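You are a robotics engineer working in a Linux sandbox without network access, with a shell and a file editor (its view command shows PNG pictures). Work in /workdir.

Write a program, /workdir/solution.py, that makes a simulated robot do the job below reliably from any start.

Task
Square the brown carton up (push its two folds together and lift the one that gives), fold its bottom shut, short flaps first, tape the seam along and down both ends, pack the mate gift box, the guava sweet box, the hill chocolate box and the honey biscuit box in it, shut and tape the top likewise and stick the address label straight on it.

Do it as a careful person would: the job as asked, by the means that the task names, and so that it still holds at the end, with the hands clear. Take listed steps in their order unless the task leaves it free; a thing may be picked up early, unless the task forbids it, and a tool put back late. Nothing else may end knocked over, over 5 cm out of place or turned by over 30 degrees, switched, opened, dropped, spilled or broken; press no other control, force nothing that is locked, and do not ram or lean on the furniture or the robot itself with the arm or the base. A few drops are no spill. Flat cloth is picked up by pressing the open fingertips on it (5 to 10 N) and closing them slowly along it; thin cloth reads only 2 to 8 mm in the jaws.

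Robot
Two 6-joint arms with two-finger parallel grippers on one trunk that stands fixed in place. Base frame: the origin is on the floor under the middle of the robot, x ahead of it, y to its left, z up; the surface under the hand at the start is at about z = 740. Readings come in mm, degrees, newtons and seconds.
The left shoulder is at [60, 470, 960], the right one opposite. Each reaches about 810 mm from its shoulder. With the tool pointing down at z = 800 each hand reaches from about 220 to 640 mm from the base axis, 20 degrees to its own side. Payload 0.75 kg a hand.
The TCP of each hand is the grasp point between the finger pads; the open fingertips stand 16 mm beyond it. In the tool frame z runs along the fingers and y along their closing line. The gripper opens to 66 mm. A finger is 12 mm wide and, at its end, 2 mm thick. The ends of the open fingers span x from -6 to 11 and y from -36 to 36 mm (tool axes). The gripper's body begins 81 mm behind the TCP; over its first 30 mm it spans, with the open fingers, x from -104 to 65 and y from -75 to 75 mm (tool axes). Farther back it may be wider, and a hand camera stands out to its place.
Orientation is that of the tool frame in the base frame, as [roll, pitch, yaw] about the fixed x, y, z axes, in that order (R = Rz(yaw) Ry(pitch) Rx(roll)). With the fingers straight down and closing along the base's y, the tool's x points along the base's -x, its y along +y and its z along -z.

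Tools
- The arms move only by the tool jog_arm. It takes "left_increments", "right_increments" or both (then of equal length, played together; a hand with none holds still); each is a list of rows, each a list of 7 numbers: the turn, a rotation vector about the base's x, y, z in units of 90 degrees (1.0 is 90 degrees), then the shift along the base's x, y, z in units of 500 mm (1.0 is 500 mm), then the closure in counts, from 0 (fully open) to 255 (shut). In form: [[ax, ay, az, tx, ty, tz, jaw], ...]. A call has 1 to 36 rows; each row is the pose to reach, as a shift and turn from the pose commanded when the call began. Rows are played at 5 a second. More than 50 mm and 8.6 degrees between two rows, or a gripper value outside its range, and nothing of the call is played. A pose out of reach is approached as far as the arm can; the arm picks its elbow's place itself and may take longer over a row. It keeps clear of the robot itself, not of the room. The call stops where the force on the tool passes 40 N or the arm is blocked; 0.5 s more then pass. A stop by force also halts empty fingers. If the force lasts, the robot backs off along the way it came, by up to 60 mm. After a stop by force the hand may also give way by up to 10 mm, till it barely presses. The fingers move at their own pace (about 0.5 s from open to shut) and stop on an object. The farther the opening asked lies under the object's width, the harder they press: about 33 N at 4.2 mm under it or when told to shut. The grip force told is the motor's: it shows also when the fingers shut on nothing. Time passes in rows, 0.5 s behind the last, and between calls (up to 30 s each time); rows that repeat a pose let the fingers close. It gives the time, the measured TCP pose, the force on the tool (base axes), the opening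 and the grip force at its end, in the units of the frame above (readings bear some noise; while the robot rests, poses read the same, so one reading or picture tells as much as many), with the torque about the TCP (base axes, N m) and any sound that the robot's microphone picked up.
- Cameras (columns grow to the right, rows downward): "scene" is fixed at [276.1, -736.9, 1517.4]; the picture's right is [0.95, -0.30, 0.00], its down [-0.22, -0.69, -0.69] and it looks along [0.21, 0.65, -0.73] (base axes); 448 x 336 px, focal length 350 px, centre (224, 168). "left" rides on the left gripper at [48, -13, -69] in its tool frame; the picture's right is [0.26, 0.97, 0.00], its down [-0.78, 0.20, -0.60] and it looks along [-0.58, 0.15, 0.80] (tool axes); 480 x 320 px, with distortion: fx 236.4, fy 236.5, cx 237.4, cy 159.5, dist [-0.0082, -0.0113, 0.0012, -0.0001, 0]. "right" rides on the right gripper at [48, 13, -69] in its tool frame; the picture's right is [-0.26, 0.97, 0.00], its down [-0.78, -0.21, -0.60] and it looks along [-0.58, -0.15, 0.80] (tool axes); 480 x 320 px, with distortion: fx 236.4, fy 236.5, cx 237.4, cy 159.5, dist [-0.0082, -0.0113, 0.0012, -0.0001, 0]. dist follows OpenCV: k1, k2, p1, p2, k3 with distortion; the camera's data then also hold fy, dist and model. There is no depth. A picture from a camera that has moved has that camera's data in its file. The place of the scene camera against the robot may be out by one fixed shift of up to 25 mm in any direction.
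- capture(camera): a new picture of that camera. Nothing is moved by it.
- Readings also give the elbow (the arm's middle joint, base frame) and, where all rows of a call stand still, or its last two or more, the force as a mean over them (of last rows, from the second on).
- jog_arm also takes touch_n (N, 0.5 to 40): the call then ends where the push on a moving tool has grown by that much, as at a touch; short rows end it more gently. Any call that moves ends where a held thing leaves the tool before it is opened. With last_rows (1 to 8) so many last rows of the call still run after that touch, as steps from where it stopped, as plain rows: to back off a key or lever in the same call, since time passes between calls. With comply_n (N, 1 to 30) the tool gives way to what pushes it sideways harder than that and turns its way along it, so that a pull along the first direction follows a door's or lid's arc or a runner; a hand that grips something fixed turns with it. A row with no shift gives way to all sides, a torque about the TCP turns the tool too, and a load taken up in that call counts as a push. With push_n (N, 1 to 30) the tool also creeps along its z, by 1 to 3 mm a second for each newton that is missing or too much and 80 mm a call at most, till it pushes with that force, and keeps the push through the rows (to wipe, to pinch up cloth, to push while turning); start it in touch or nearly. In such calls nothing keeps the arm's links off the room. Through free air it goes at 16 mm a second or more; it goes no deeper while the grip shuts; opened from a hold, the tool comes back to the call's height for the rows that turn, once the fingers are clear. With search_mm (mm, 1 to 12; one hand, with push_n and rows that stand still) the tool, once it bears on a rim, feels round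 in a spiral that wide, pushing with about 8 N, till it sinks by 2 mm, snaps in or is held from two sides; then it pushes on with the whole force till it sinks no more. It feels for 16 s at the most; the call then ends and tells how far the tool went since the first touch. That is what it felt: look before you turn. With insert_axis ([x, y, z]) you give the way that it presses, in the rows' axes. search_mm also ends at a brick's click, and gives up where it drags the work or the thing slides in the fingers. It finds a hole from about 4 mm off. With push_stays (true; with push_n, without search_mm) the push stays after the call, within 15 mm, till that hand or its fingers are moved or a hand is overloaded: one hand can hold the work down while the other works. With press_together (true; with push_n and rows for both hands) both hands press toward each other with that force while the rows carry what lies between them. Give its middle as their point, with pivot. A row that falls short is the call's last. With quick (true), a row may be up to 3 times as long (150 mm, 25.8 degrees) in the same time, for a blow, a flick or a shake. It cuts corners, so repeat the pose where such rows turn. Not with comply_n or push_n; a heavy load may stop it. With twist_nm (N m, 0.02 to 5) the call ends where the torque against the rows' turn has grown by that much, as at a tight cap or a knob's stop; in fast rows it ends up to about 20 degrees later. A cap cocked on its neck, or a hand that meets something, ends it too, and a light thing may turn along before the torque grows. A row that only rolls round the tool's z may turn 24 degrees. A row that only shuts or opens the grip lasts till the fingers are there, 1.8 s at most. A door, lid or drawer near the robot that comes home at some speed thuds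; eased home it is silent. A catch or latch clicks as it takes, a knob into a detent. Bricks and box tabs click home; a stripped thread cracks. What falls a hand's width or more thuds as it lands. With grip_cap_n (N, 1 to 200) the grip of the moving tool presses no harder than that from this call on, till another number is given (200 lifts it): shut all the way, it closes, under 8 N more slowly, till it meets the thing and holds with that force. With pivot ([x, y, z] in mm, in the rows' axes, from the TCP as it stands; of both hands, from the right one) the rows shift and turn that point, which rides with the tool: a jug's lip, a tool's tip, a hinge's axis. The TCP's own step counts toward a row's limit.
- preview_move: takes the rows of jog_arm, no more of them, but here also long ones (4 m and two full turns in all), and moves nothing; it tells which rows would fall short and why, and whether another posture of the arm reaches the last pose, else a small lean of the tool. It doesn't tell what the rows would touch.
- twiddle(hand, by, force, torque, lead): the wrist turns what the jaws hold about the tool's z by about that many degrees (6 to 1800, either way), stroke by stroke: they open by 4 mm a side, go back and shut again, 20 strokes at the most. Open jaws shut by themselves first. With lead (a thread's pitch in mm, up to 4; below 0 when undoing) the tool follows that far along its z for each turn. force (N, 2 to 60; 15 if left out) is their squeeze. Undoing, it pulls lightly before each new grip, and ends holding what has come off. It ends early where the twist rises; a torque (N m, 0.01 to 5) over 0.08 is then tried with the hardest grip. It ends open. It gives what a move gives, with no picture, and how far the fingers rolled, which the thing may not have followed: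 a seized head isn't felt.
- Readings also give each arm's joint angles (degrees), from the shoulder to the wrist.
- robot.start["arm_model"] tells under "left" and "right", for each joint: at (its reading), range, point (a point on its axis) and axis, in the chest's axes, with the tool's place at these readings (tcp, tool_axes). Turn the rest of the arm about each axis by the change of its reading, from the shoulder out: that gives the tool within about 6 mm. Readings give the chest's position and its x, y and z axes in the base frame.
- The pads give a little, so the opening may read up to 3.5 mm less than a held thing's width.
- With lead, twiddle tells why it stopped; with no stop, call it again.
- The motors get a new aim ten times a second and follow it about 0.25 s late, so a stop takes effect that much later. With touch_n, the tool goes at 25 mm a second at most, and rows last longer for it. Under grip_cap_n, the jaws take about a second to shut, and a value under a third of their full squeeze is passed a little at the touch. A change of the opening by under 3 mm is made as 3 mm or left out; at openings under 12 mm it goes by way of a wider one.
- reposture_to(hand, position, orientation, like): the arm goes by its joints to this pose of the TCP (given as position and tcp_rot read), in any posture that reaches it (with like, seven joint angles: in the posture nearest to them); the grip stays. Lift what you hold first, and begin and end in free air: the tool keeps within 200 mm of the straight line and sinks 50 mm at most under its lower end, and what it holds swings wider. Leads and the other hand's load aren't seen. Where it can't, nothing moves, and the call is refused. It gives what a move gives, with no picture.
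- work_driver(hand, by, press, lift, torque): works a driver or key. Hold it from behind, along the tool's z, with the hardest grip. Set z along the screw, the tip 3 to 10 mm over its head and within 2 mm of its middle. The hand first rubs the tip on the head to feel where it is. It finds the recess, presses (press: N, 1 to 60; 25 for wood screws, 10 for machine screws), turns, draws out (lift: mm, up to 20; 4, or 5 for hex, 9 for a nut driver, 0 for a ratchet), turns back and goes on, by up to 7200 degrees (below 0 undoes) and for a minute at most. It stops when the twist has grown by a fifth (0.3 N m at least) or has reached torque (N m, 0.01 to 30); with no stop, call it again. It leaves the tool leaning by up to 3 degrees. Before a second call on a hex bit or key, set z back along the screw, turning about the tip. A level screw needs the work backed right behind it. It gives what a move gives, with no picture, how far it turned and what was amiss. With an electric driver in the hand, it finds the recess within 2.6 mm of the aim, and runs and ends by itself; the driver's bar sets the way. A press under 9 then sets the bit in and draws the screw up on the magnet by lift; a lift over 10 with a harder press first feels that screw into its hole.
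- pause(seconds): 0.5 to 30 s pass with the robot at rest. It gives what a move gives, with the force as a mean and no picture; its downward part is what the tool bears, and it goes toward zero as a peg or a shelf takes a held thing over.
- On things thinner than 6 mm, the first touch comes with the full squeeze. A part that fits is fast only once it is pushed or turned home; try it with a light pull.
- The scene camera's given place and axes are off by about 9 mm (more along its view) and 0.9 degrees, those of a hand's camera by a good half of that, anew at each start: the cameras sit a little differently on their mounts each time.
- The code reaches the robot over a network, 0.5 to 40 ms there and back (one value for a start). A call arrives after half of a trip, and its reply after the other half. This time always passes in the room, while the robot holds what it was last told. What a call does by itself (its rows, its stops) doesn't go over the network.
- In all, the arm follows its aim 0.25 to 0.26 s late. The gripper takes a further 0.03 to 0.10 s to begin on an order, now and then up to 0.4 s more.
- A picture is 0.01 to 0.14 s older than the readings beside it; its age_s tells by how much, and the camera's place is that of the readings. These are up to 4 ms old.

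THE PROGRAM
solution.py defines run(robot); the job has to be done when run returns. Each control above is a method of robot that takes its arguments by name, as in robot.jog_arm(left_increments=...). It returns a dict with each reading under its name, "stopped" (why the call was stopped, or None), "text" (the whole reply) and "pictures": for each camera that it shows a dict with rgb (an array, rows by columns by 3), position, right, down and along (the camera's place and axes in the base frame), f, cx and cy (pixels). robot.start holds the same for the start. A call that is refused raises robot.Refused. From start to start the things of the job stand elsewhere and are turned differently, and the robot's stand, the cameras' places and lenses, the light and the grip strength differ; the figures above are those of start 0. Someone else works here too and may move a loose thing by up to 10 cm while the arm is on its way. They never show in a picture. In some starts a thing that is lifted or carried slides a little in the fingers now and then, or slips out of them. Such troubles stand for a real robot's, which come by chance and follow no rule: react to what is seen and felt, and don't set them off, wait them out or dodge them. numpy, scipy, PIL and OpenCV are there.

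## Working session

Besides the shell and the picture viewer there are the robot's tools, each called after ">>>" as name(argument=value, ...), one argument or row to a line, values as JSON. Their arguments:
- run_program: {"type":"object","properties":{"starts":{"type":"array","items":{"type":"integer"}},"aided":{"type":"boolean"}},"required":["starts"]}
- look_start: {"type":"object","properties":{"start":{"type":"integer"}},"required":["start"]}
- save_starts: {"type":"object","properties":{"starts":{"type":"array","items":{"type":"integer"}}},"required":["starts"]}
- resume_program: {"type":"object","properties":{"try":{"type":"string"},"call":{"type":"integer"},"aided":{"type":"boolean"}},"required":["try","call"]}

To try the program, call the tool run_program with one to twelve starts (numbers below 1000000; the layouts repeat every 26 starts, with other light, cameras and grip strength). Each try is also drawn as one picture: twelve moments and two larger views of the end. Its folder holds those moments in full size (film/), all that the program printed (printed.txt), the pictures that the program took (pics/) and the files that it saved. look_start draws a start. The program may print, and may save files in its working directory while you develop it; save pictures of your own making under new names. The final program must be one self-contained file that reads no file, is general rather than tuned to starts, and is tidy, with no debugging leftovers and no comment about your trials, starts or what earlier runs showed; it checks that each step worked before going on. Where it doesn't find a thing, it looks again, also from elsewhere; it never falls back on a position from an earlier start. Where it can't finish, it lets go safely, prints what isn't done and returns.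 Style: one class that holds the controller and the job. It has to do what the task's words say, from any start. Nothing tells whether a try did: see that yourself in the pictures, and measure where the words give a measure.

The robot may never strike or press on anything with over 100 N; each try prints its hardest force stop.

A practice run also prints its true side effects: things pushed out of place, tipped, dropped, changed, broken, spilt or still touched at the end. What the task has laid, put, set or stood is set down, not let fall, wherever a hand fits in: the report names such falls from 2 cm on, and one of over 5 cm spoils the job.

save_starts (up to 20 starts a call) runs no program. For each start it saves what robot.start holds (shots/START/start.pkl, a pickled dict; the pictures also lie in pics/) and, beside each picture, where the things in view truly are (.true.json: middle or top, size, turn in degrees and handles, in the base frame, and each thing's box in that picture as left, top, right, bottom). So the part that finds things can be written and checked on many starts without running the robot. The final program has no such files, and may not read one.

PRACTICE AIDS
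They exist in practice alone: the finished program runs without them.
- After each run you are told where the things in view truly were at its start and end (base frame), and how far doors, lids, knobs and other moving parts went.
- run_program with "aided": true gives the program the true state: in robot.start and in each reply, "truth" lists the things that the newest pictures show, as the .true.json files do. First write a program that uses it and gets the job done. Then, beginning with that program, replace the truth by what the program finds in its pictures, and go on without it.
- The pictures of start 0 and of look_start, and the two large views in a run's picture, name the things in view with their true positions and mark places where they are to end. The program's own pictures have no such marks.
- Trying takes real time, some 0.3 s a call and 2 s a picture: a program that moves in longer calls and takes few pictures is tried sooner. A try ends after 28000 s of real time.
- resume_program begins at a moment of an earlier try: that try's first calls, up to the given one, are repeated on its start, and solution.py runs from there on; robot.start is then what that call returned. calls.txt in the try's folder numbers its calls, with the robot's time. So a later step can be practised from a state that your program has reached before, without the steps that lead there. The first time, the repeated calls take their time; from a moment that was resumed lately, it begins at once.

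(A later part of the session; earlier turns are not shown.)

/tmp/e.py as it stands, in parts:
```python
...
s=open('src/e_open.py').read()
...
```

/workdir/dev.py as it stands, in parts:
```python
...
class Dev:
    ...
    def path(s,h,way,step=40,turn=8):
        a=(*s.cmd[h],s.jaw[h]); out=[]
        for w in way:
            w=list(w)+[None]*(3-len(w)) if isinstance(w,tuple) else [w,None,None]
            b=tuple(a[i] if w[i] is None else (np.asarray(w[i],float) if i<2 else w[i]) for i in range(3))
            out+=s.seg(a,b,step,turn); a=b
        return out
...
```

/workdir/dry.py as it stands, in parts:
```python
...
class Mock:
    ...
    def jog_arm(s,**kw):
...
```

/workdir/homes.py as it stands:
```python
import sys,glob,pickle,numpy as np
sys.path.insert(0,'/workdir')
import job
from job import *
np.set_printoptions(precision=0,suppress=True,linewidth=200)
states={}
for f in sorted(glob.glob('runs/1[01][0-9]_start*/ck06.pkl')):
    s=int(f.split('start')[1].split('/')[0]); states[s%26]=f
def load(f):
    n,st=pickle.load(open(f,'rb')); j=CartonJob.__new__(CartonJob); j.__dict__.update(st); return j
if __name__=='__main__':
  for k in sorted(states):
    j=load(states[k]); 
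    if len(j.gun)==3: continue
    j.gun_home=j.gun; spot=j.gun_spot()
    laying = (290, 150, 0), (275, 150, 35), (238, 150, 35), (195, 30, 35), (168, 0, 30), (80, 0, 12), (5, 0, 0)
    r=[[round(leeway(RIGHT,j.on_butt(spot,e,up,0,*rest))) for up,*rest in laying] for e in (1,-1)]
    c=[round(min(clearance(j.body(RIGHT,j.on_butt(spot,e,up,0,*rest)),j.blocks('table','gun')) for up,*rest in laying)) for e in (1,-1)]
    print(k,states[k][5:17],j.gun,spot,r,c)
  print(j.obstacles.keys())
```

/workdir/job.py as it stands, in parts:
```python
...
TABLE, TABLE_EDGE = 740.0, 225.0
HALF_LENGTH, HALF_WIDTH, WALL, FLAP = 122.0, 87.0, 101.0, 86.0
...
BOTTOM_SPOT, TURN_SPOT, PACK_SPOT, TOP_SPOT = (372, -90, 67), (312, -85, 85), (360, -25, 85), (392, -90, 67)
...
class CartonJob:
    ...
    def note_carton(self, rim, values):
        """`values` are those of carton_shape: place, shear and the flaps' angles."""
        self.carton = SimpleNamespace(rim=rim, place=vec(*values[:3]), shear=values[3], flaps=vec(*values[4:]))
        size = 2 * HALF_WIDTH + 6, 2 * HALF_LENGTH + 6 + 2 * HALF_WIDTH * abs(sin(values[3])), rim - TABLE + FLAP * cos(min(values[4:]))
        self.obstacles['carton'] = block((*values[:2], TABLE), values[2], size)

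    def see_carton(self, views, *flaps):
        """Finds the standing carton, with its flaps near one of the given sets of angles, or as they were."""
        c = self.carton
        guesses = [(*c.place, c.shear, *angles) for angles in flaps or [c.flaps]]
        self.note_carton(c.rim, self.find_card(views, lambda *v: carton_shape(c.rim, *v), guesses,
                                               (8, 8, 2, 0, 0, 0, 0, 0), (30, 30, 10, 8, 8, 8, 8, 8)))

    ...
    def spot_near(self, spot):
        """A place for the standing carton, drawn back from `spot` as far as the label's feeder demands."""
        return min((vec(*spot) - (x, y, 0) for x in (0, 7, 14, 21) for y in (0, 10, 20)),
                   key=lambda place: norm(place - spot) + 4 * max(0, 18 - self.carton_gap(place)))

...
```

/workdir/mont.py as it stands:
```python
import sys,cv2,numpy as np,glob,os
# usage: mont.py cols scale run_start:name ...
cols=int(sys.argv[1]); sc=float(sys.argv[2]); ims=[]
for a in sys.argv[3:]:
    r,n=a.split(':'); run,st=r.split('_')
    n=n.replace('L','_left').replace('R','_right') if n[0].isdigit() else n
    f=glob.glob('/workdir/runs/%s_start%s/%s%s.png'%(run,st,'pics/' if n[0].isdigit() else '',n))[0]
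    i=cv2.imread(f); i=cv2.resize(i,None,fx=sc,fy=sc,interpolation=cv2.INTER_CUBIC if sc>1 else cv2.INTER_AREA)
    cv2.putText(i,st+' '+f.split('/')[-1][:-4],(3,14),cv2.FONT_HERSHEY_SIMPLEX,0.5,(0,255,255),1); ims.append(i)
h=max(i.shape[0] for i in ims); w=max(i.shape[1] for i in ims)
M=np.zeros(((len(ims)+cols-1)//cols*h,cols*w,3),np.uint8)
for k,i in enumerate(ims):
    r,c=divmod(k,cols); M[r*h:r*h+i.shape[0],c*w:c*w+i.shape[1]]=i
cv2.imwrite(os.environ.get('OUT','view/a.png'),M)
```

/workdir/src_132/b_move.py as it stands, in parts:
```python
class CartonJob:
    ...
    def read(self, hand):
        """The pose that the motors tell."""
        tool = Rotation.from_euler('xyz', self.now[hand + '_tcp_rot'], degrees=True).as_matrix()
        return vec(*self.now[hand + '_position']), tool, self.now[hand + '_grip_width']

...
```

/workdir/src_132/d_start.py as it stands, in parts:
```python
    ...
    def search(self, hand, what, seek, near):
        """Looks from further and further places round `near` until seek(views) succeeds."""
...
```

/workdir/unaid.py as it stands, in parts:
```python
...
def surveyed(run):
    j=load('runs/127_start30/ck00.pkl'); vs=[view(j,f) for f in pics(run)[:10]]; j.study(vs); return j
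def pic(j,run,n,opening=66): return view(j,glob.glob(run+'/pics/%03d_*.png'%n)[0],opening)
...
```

View /workdir/view/x.png

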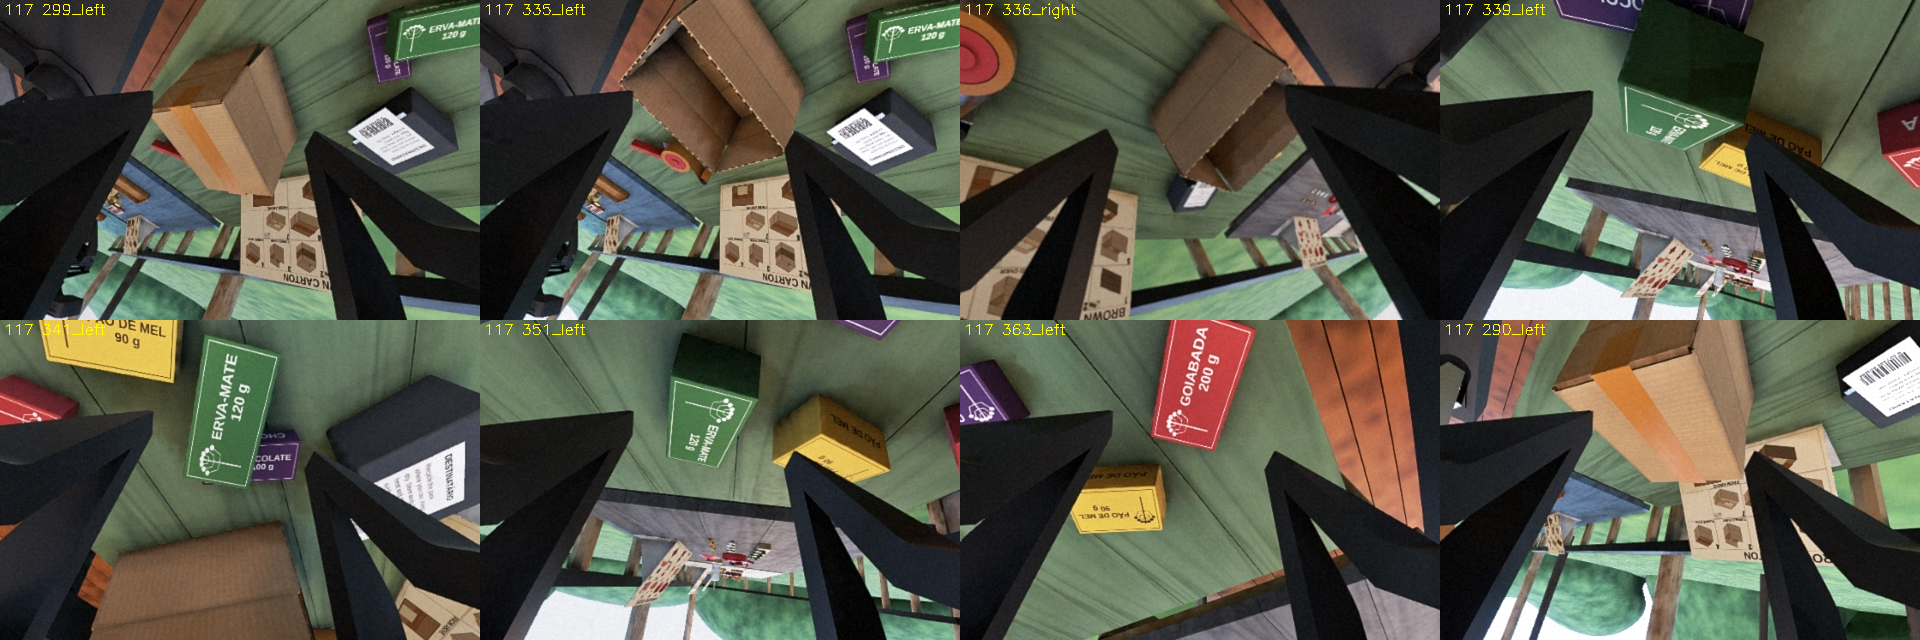

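View /workdir/runs/132_start117/film.png

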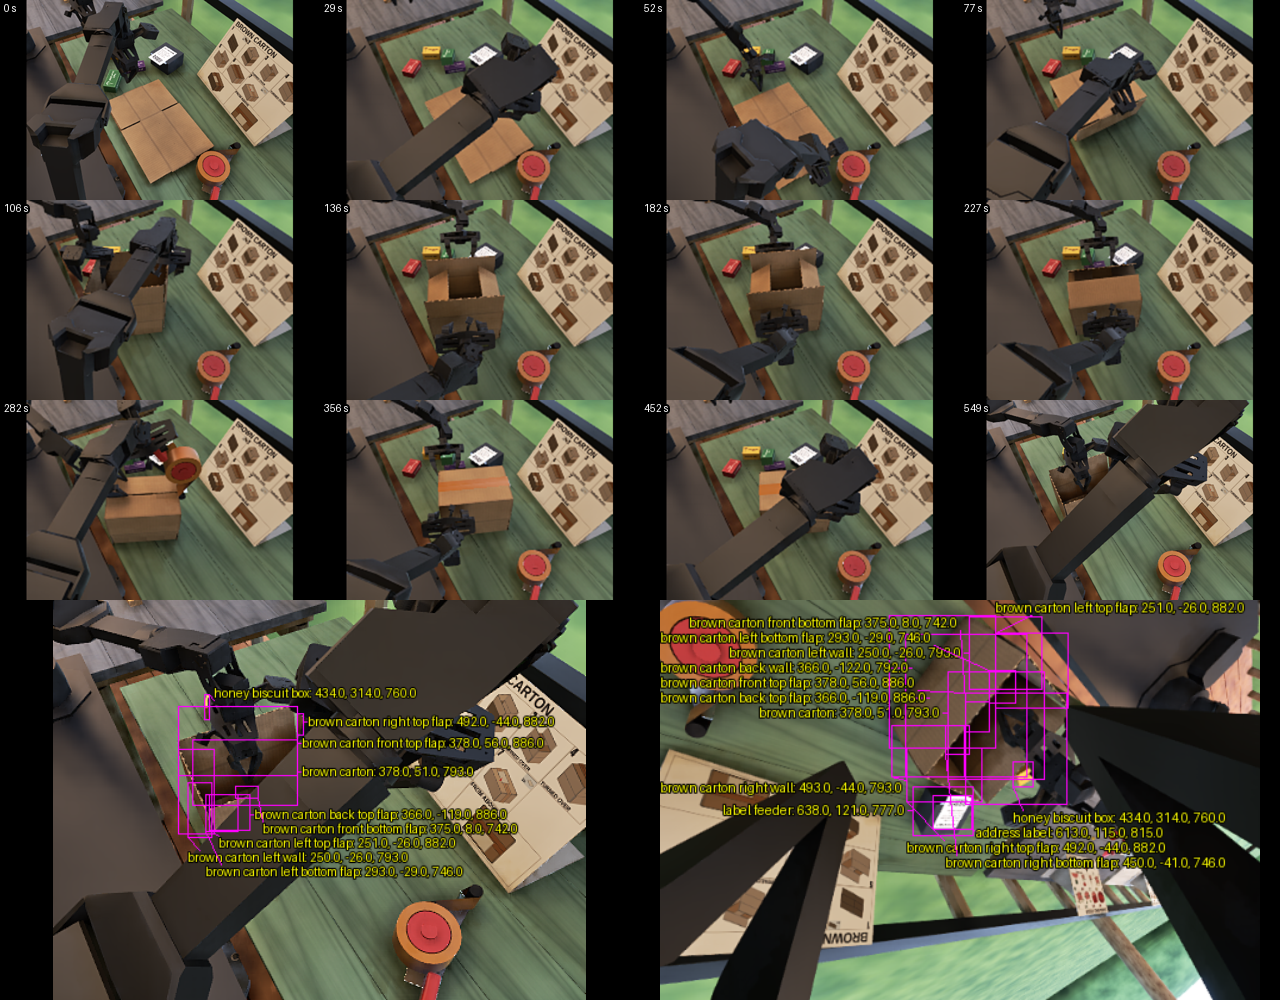

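```bash
cd /workdir && python seq.py 132 111 112 113 114 115 116 118 119 121 2>&1 | cut -c1-330; python - <<'E'
import sys; sys.path.insert(0,'/workdir')
from unaid import *
run='runs/132_start117'; j=surveyed(run); print(PACK_SPOT, j.spot_near(PACK_SPOT), j.fault)
j.note_carton(TABLE + WALL + 3, (*j.spot_near(PACK_SPOT), 0, 0, 0, 0, 0))
vs=[pic(j,run,n) for n in (335,336)]
j.see_carton(vs); c=j.carton; print(c.place,c.shear,c.flaps)
E
grep -n "def see_carton" -A32 job.py
```

```text
111 L L L R L R L R L R L R L R R 149L:s L 161L:s 176L:bot L R 188R:fbot L R L L L L L L R L R R 322L:S L 333L:S 336L:S 349L:top L R 360R:ftop L R L R
112 L L R L L R L L R L R L L R L R L L R L R L R L R L R R 223L:s L 234L:s 251L:bot L R 263R:fbot L R L L L L L R L R R 390L:S L 400L:S 414L:top L R 426R:ftop L R L R
113 L L L R L R L L R L R L R L R L R R 162L:s L 174L:s 177L:s 192L:bot L R 204R:fbot L R L L L L L L L L R L R R 342L:S L 353L:S 368L:top L R 380R:ftop L R L R
114 L L L L L L R L L R L R L R L R L R L R L R L R L R R R 223L:s L 234L:s 237L:s 253L:bot L R 265R:fbot L R L L L L L R L R R 391L:S L 402L:S 416L:top L R 428R:ftop L R L R
115 L L R L R L L R L R L R L R L R R R R 167L:s L 180L:s 195L:bot L R 207R:fbot L R L L L L L R L R R 338L:S L 348L:S 362L:top L R 374R:ftop L R L R
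116 L L L R L R L R L R L R L R L R R R 151L:s L 163L:s 166L:s 181L:bot L R 193R:fbot L R 231L:top L L L L R L R R 323L:S L 334L:S 348L:top L R 359R:ftop L R L R
118 L L L R L R L R L R L R L R L R R 157L:s L 168L:s 172L:s 185L:bot L R 197R:fbot L R L L L L L R L R R 324L:S L 334L:S 338L:S 351L:top L R R 374L:S L 385L:S 388L:S 400L:top L R R 421L:S L 431L:S 435L:S 447L:top L R R 470L:S L 481L:S 484L:S 497L:top L R 508R:ftop L R L R
119 L L L R L L R L R L R L R L R R 151L:s L 164L:s 167L:s 185L:bot L R 198R:fbot L R L L L L L R L R R 323L:S L 334L:S 349L:top L R 361R:ftop L R L R
121 L L L R L R L R L R L R L R R 146L:s L 158L:s 173L:bot L R 185R:fbot L R L L L L L R L R R 316L:S L 327L:S 341L:top L R 353R:ftop L R L R
(360, -25, 85) [360. -25.  85.] {'left': array([ 0.8, -0.2, -0.2, -3.2,  1.3,  1.8, -0.2,  0.6,  2.8, -1.9,  2.4,  0.8, -0.3,  0.2,  0.1]), 'right': array([ 0.5,  0.2, -0. , -0.6, -0.2,  2.1,  0.2, -0.7, -2.5, -3. , -0.1,  2.4,  0.1,  0.1,  0.1])}
[370.6 -29.   84.1] -0.014983881472840486 [ 0.   0.5 -3.1  3.6]
1295:    def see_carton(self, views, *flaps):
1296-        """Finds the standing carton, with its flaps near one of the given sets of angles, or as they were."""
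1297-        c = self.carton
1298-        guesses = [(*c.place, c.shear, *angles) for angles in flaps or [c.flaps]]
1299-        self.note_carton(c.rim, self.find_card(views, lambda *v: carton_shape(c.rim, *v), guesses,
1300-                                               (8, 8, 2, 0, 0, 0, 0, 0), (30, 30, 10, 8, 8, 8, 8, 8)))
1301-
1302-    def frame(self, place=None):
1303-        """The middle of the carton's rim, and its axes along and across."""
1304-        x, y, yaw = self.carton.place if place is None else place
1305-        return vec(x, y, self.carton.rim), heading(yaw + 90), heading(yaw)
1306-
1307-    def carton_gap(self, place):
1308-        """How far the carton that stands at a place is from what else stands there, such as the label on its feeder."""
1309-        points = np.array([turn(Z * place[2]) @ vec(a, b, 0) for a in np.linspace(-89, 89, 9) for b in np.linspace(-124, 124, 11)])
1310-        return clearance(points + (*place[:2], TABLE + LABEL_HEIGHT), self.blocks('table', 'carton', *BOXES))
1311-
1312-    def spot_near(self, spot):
1313-        """A place for the standing carton, drawn back from `spot` as far as the label's feeder demands."""
1314-        return min((vec(*spot) - (x, y, 0) for x in (0, 7, 14, 21) for y in (0, 10, 20)),
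1315-                   key=lambda place: norm(place - spot) + 4 * max(0, 18 - self.carton_gap(place)))
1316-
1317-    def way_to(self, spot):
1318-        """Four places by which the carton is slid to a spot: straight, or if it would brush the label, first back and aside."""
1319-        def gap(way):
1320-            return min(8, *(self.carton_gap(place) for a, b in zip((start, *way), way) for place in ((a + b) / 2, b)))
1321-
1322-        start = self.carton.place
1323-        aside = vec(start[0] - 14, spot[1], start[2])
1324-        return max(np.linspace(start, spot, 5)[1:], (start - 14 * X, aside, (aside + spot) / 2, spot), key=gap)
1325-
1326-    def push_back(self, spot):
1327-        """If the standing carton has been shoved or turned, both hands bring it back to a spot."""
```

```bash
cd /workdir && for s in 120 122 119 121; do echo == $s; python - $s <<'E'
import sys
L=[l.split() for l in open('runs/132_start%s/calls.txt'%sys.argv[1])]
t=[float(l[1]) for l in L]; out=[]
for k in range(1,len(L)):
    out.append('|C|' if L[k][3]=='capture' else '%.1f'%(t[k]-t[k-1]))
print(' '.join(out[100:185]))
E
done; ls runs/132_start120/film runs/132_start122/film | tr '\n' ' '
```

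```text
== 120
|C| 1.6 1.1 0.9 2.5 0.7 7.8 1.2 |C| 2.9 1.9 |C| 1.8 1.1 1.9 1.3 5.7 5.0 |C| 1.6 2.2 |C| 1.6 1.9 |C| 3.5 1.3 5.0 1.1 0.7 0.7 0.8 0.7 0.7 0.7 0.8 4.5 3.8 2.7 3.3 3.0 3.1 1.2 8.6 1.5 0.9 2.1 1.0 1.3 3.2 1.6 0.9 2.9 1.1 1.2 1.9 |C| |C| 2.1 1.7 |C| 2.6 1.6 0.7 1.2 2.9 1.1 1.2 3.3 |C| 1.6 1.4 0.9 2.3 0.7 7.9 1.1 |C| 2.9 1.9 |C| 1.8 0.9 1.9 1.4
== 122
3.3 3.4 0.9 4.1 4.8 4.7 2.1 |C| |C| 4.3 |C| 1.8 0.9 1.1 1.5 2.3 0.7 7.9 1.5 |C| 2.9 1.9 |C| 1.8 1.0 2.0 1.3 5.7 5.1 |C| 1.7 2.1 |C| 1.6 1.9 |C| 3.0 1.3 5.3 1.2 0.7 0.7 0.7 0.7 4.2 3.7 2.9 3.1 2.9 1.2 7.9 1.9 0.9 2.2 0.9 1.3 3.8 |C| |C| 1.7 3.5 |C| 1.6 0.7 0.8 1.1 0.9 2.3 0.7 7.9 1.5 |C| 3.0 2.1 |C| 1.8 0.9 1.9 1.3 5.8 5.1 |C| 1.7 1.9 |C|
== 119
1.1 0.9 0.9 2.4 0.8 3.3 3.4 0.9 3.7 4.8 5.0 2.3 |C| |C| 4.9 |C| 1.6 1.2 1.9 2.3 1.3 7.8 1.5 |C| 2.8 2.0 |C| 1.8 1.0 2.0 1.3 5.8 2.1 5.2 |C| 1.7 2.1 |C| 3.3 1.4 5.1 1.2 0.7 0.7 0.8 0.7 4.1 4.0 2.7 3.4 2.9 1.2 1.6 |C| 8.4 1.8 0.9 2.1 1.4 1.4 3.8 |C| |C| 2.3 |C| 1.7 3.0 1.0 1.1 1.3 1.6 1.3 1.3 1.4 0.9 1.0 0.9 1.0 1.7 1.5 1.6 1.3 1.3 1.2 0.9
== 121
3.5 3.6 0.9 3.8 4.7 5.0 2.1 |C| |C| 4.7 |C| 1.6 1.2 1.9 2.4 1.2 8.0 1.3 |C| 2.9 1.9 |C| 1.7 0.9 2.0 1.3 5.7 5.2 |C| 3.1 1.3 4.8 1.1 1.1 0.9 1.0 3.7 3.9 3.0 1.1 1.6 |C| 8.3 1.7 1.1 2.1 0.9 1.5 3.8 |C| |C| 2.3 |C| 1.7 3.1 0.9 1.1 1.4 1.1 1.5 1.5 1.4 0.9 1.0 0.9 1.0 1.5 1.7 1.5 1.4 1.3 1.2 0.9 1.2 1.4 1.5 1.9 1.4 0.9 1.1 1.5 1.4 1.3 1.8 |C|
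runs/132_start120/film: 00_0s.png 01_29s.png 02_66s.png 03_96s.png 04_140s.png 05_183s.png 06_264s.png 07_326s.png 08_455s.png 09_563s.png 10_730s.png 11_787s.png  runs/132_start122/film: 00_0s.png 01_29s.png 02_62s.png 03_87s.png 04_117s.png 05_164s.png 06_213s.png 07_299s.png 08_370s.png 09_456s.png 10_635s.png 11_671s.png 
```

View /workdir/runs/132_start120/film.png

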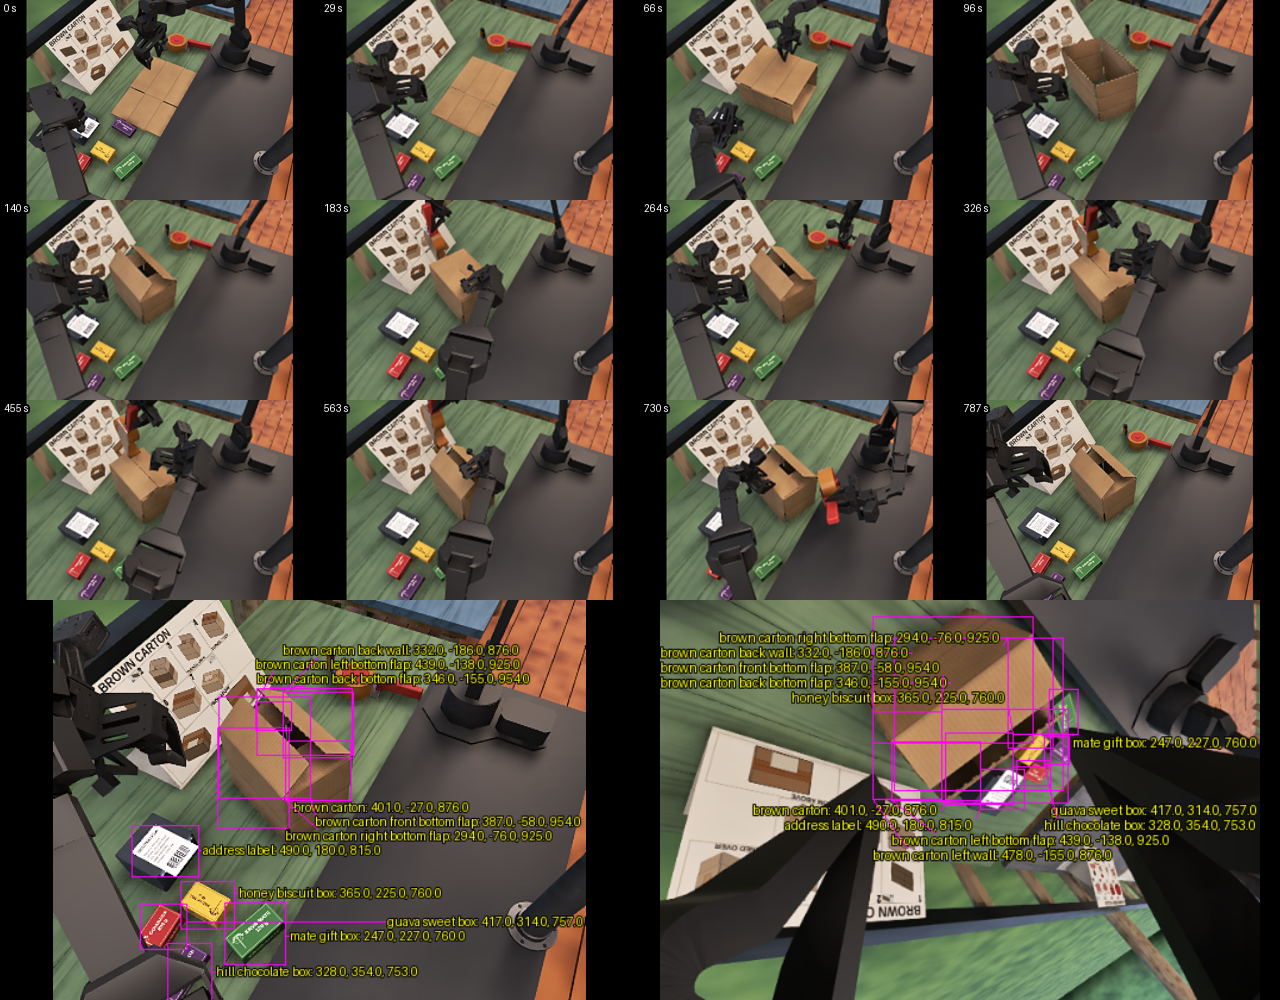

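```bash
cd /workdir && python - <<'E'
import cv2,numpy as np
S=[(120,133,145,151),(122,146,158,164),(119,151,164,167),(121,146,158,158),(115,167,180,180),(118,157,168,172)]
cols=[]
for s,*ns in S:
    ims=[]
    for n in ns:
        i=cv2.imread('runs/132_start%d/pics/%03d_left.png'%(s,n))[50:320,150:340]; i=cv2.resize(i,None,fx=1.65,fy=1.65,interpolation=cv2.INTER_CUBIC)
        i=np.uint8(255*(i/255.)**.7)
        cv2.putText(i,'%d %d'%(s,n),(3,14),cv2.FONT_HERSHEY_SIMPLEX,0.5,(0,255,255),1); ims.append(i)
    cols.append(np.vstack(ims))
cv2.imwrite('view/x.png',np.hstack(cols))
E
cat > solution.py <<'E'
def run(robot):
    r=robot.jog_arm(right_increments=[[0,0,0,0,0,0,255]]*3)
    print('FF',r['right_finger_force'],r['right_grip_width'])
E
grep -h -o "ff [0-9]*" runs/12[5-9]_start*/log.txt | sort | uniq -c | sort -k3 -n | tr '\n' ' '; grep -n "^GUN_\|^ROLLER\|^HANDLE\|^HUB" job.py
```

```text
      4 ff 18      13 ff 19      29 ff 20       7 ff 21      41 ff 22       4 ff 23      14 ff 25      16 ff 26       4 ff 27      40 ff 28       5 ff 29      23 ff 30       1 ff 31      34 ff 32     133 ff 33      12 ff 34 38:HANDLE, BUTT, HUB, ROLLER = np.array([(-52, -17, 0), (-106, -17, 0), (37, 10.5, 0), (141.5, -50.5, 0)])
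40:GUN_GRIP, GUN_SAG = np.array([-56, -17, -2.0]), Rotation.from_euler('xy', (180, -51), degrees=True).as_matrix()
41:GUN_REACH = np.radians(ROLLER[0] - GUN_GRIP[0])  # how far the roller goes for each degree that the gun swings in the jaws
42:GUN_HULL = np.array([(x, y, z) for x, y in ((153, -58), (60, -48), (-153, -28), (-153, -6), (-5, 45), (37, 63), (80, 45)) for z in (-29, 29)])
45:GUN_SPOT = 450, -520  # the middle of the right hand's part of the table
```

View /workdir/view/x.png

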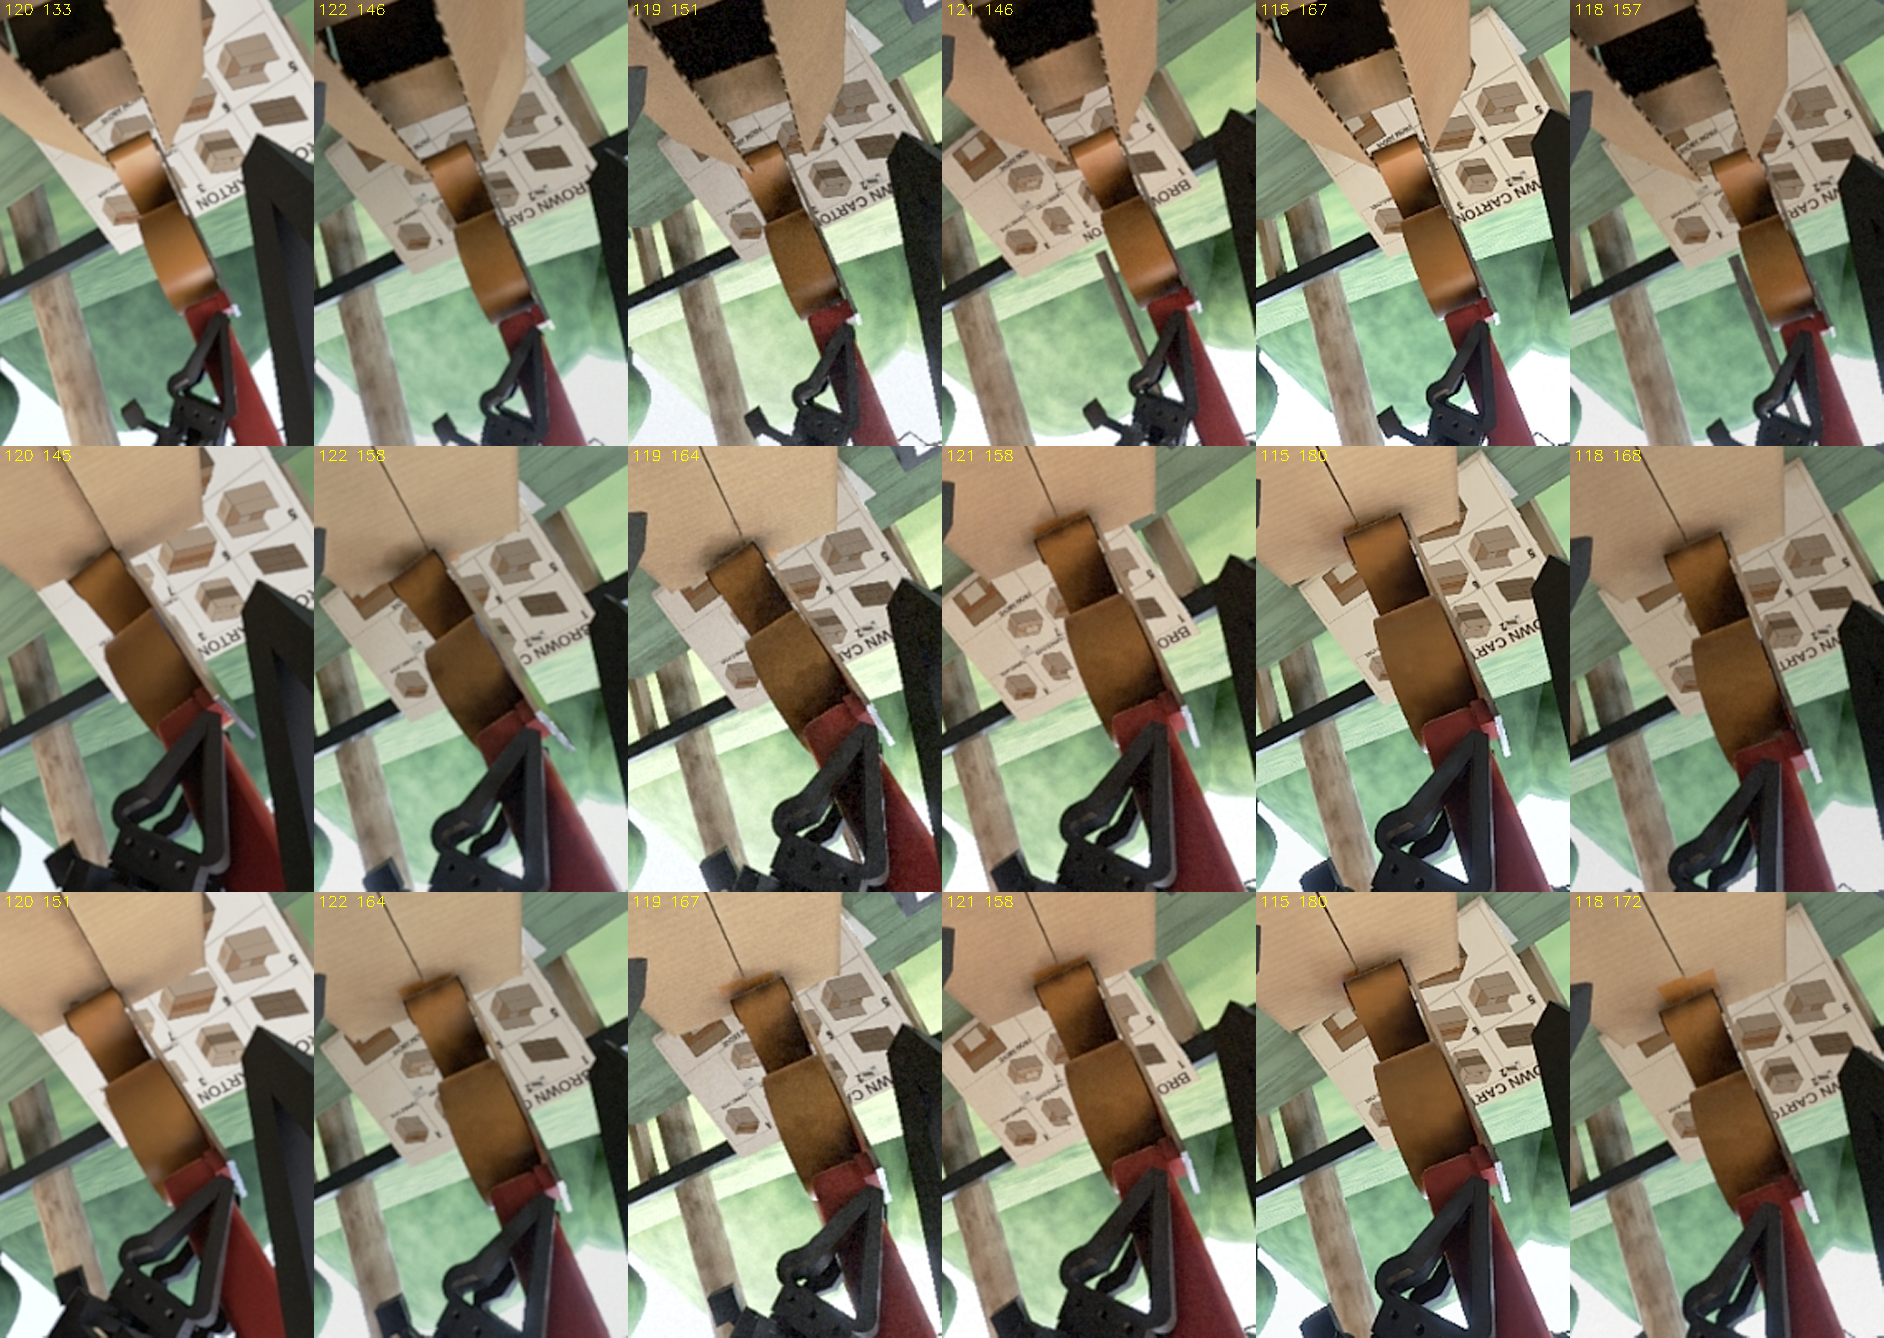

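```bash
cd /workdir && python - <<'E'
import glob,re
rows=[]
for f in sorted(glob.glob('runs/1[0-3][0-9]_start*/log.txt')):
    L=open(f).read().split('\n')
    for i,l in enumerate(L):
        if 'roll_on_top' in l and l.startswith('#') and '| r tips' in l and re.search(r'rows (1[6-9]|[23]\d)',l):
            seg=L[i:i+45]; end=next((k for k,s in enumerate(seg) if 'roll_along' in s),45); seg=seg[:end]
            ff=next((re.search(r'w ([\d.]+) ff (\d+)',s).groups() for s in seg if ' ff ' in s),None)
            ro=next((s[s.index('roller'):] for s in seg if 'roller' in s),'')
            rows.append((f[5:-8],ff,sum('sighted' in s for s in seg),'SNAP' if any('snap' in s for s in seg) else '',re.search(r'lag \[.*?\]',l).group(0),ro))
print(len(rows))
for r in rows:
    if r[3] or r[2]>2: print(*r)
print()
for r in rows:
    if r[1] and int(r[1][1])<24 and r[0]>'112': print(*r)
E
```

```text
78
105_start27 ('24.6', '20') 3  lag [-1.3  0.6 -0.6] roller [-92.8  -8.3  11.4] tilt 57 skew [1.9 3.8] read [-64.5   9.4   3.9] 66

127_start30 ('24.7', '23') 2  lag [-2.1 -0.4 -3.4] roller [-95.8  -0.6  12.5] tilt 56 skew [-0.7 -1.2] read [-66.4 -12.8   7. ] 65
127_start30 ('23.2', '22') 1  lag [-2.8  1.6 -0.6] roller [-83.5  10.1  10.8] tilt 59 skew [-1.5 -2.4] read [-67.4  -5.    4. ] 66
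129_start101 ('23.8', '22') 1  lag [-3.4  3.  -2.3] roller [-92.9  -8.1  12.7] tilt 58 skew [2.2 3.1] read [-68.2  13.4   5.6] 66
129_start104 ('23.4', '22') 2  lag [-1.9  1.8 -2.6] roller [-86.7   9.7  11.8] tilt 59 skew [-0.9 -1.3] read [-65.2   1.    6.1] 65
129_start108 ('24.8', '20') 2  lag [ 1.  -4.1 -0.1] roller [-86.   29.1  14. ] tilt 57 skew [-5.5 -3.4] read [-66.6   3.9   3.3] 66
129_start108 ('24.1', '20') 1  lag [-3.5 -0.2 -3.6] roller [-86.   14.4  13.6] tilt 58 skew [-2.  -3.5] read [-65.6  -8.9   6.8] 66
```

```bash
cd /workdir && python - <<'E'
import cv2,numpy as np
a=cv2.imread('runs/132_start117/film/11_549s.png'); print(a.shape)
f=cv2.imread('runs/132_start117/film.png')
b=cv2.resize(f[690:860,870:1090],None,fx=4,fy=4,interpolation=cv2.INTER_CUBIC); b=np.uint8(255*(b/255.)**.6)
a=cv2.resize(a[60:230,60:280],(880,680),interpolation=cv2.INTER_CUBIC); a=np.uint8(255*(a/255.)**.6)
cv2.imwrite('view/x.png',np.hstack([a,b]))
E
grep -n "^WALL\|^HALF\|^FLAP\|WALL.*=" job.py | head; grep -h -A40 "step 8" runs/1[12][0-9]_start*/log.txt | grep -v "^ *T\|fit" | cut -c1-210 | head -24
```

```text
(400, 640, 3)
33:HALF_LENGTH, HALF_WIDTH, WALL, FLAP = 122.0, 87.0, 101.0, 86.0
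== step 8 pack the boxes: call 231, sim 362, wall 1389
#232 t364 ck:1858><genexpr>:1858>pack_box:1840>take_box:930>travel:539 rows 6 | l tips [346.5 373.8 841.2] lag [-1.4 -2.1  0.7] F [-0.1 -0.1  3.3] w 66.1 q [  -3    6  133   41   51 -120] 
#233 look left pack:1858><genexpr>:1858>pack_box:1840>take_box:931>look:573 front [366.0, 63.0, 792.0] -4.0 90 back wall [359.0, -111.0, 792.0]   btf 1 bw 92 fbf 90 ftf 1 lbf 90 ltf 0 lw 88 rtf 1 mate [341.0, 3
#234 t366 pack:1858><genexpr>:1858>pack_box:1840>take_box:940 rows 3 | l tips [340.8 322.2 792.5] lag [-0.1 -1.8  0.7] F [1.5 1.1 2.1] w 66.1 q [   7   14  135   52   40 -125] 
#235 t367 pack:1858><genexpr>:1858>pack_box:1840>take_box:942 rows 3 | l tips [340.  304.6 760.1] lag [ 0.4 -2.1  1.9] F [-2.1  0.5  3.2] w 66.1 q [  11   21  134   61   35 -132] 
#236 t368 pack:1858><genexpr>:1858>pack_box:1840>take_box:944 rows 1 | l tips [340.4 304.2 759.8] lag [-0.  -1.7  2.2] F [-2.7  1.5  2.2] w 54.3 q [  11   21  134   61   35 -132] 
#237 t371 pack:1858><genexpr>:1858>pack_box:1845>travel:539 rows 13 | l tips [410.6 -31.9 965.6] lag [ 3.5 -0.4  6.3] F [-5.3 11.1 -2.8] w 54.3 q [ 62  39  52 -22  71  64] 
#238 t373 pack:1858><genexpr>:1858>pack_box:1847 rows 6 | l tips [412.8 -29.8 858.1] lag [ 1.5 -1.1  3.8] F [-1.1  3.4  0.1] w 54.3 q [ 63  47  58 -27  63  70] 
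#239 t374 pack:1858><genexpr>:1858>pack_box:1848>settle:464 rows 1 | l tips [414.1 -30.2 859.2] lag [ 0.4 -0.7  2.8] F [ 0.7 -1.9 -3.8] w 54.3 q [ 63  47  58 -28  63  70] 
#240 t375 pack:1858><genexpr>:1858>pack_box:1848>settle:464 rows 1 | l tips [414.9 -32.1 862.8] lag [-0.3  1.1 -0.7] F [ 3.6 -3.9 -4.7] w 54.3 q [ 63  47  58 -28  62  70] 
#241 t377 pack:1858><genexpr>:1858>pack_box:1849 rows 8 | l tips [413.2 -31.6 770.1] lag [ 1.5  0.5 -4. ] F [ 1.2 -2.   5.8] w 54.3 q [ 63  54  62 -33  52  78] 
#242 t378 pack:1858><genexpr>:1858>pack_box:1852>put_box:964 rows 1 | l tips [413.  -31.6 767.7] lag [ 1.7  0.5 -1.6] F [-0.3 -0.4  2.8] w 66.1 q [ 63  54  62 -33  52  78] 
#243 t380 pack:1858><genexpr>:1858>pack_box:1853 rows 9 | l tips [414.1 -33.4 975.7] lag [ 0.3  0.9 -3.6] F [-0.1  0.  -4.3] w 66.1 q [ 62  38  51 -23  71  64] 
#244 t382 ck:1858><genexpr>:1858>pack_box:1840>take_box:930>travel:539 rows 8 | l tips [283.6 166.4 863.1] lag [ 1.4  0.1 -1.1] F [ 0.4 -0.9  2.5] w 66.1 q [ 52  12 112   3  56 142] 
#245 look left pack:1858><genexpr>:1858>pack_box:1840>take_box:931>look:573 front [366.0, 63.0, 792.0] -4.0 90 bbf 90 btf 1 fbf 90 ftf 1 lbf 90 ltf 0 lw 88 rtf 1 rw 88 mate [414.0, -27.0, 767.0] 176.0 0 guava [
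#246 t384 pack:1858><genexpr>:1858>pack_box:1840>take_box:940 rows 3 | l tips [286.7 184.8 790.6] lag [-0.8  0.9  1.4] F [ 0.2 -0.8  1.7] w 66.1 q [ 50  19 118   4  42 139] 
#247 t385 pack:1858><genexpr>:1858>pack_box:1840>take_box:942 rows 3 | l tips [286.3 184.7 754.3] lag [-0.3 -0.9  1.7] F [ 0.2 -0.7  2.2] w 66.1 q [ 50  24 119   5  36 139] 
#248 t386 pack:1858><genexpr>:1858>pack_box:1840>take_box:944 rows 1 | l tips [285.8 184.3 754. ] lag [ 0.2 -0.5  2. ] F [ 0.8 -0.6  4.1] w 53.2 q [ 50  24 119   5  36 139] 
#249 t390 pack:1858><genexpr>:1858>pack_box:1845>travel:539 rows 14 | l tips [318.4 -26.5 960.4] lag [2.1 0.9 5.9] F [-6.6 10.1 -3.8] w 53.2 q [58 38 50 10 86 54] 
#250 t391 pack:1858><genexpr>:1858>pack_box:1847 rows 6 | l tips [319.6 -20.2 851.7] lag [ 1.2 -2.1  4.3] F [-6.1 11.5 -2.6] w 53.2 q [60 49 50  3 84 57] 
#251 t392 pack:1858><genexpr>:1858>pack_box:1848>settle:464 rows 1 | l tips [320.9 -23.1 855.4] lag [-0.   0.8  0.6] F [-6.3 11.2 -3.1] w 53.2 q [60 50 48  3 86 57] 
--
== step 8 pack the boxes: call 200, sim 326, wall 1315
#201 t328 ck:1858><genexpr>:1858>pack_box:1840>take_box:930>travel:539 rows 6 | l tips [343.7 372.6 840.7] lag [ 1.3 -1.   1.2] F [ 0.9 -1.   2.1] w 65.7 q [  -2    5  134   42   48 -121] 
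```

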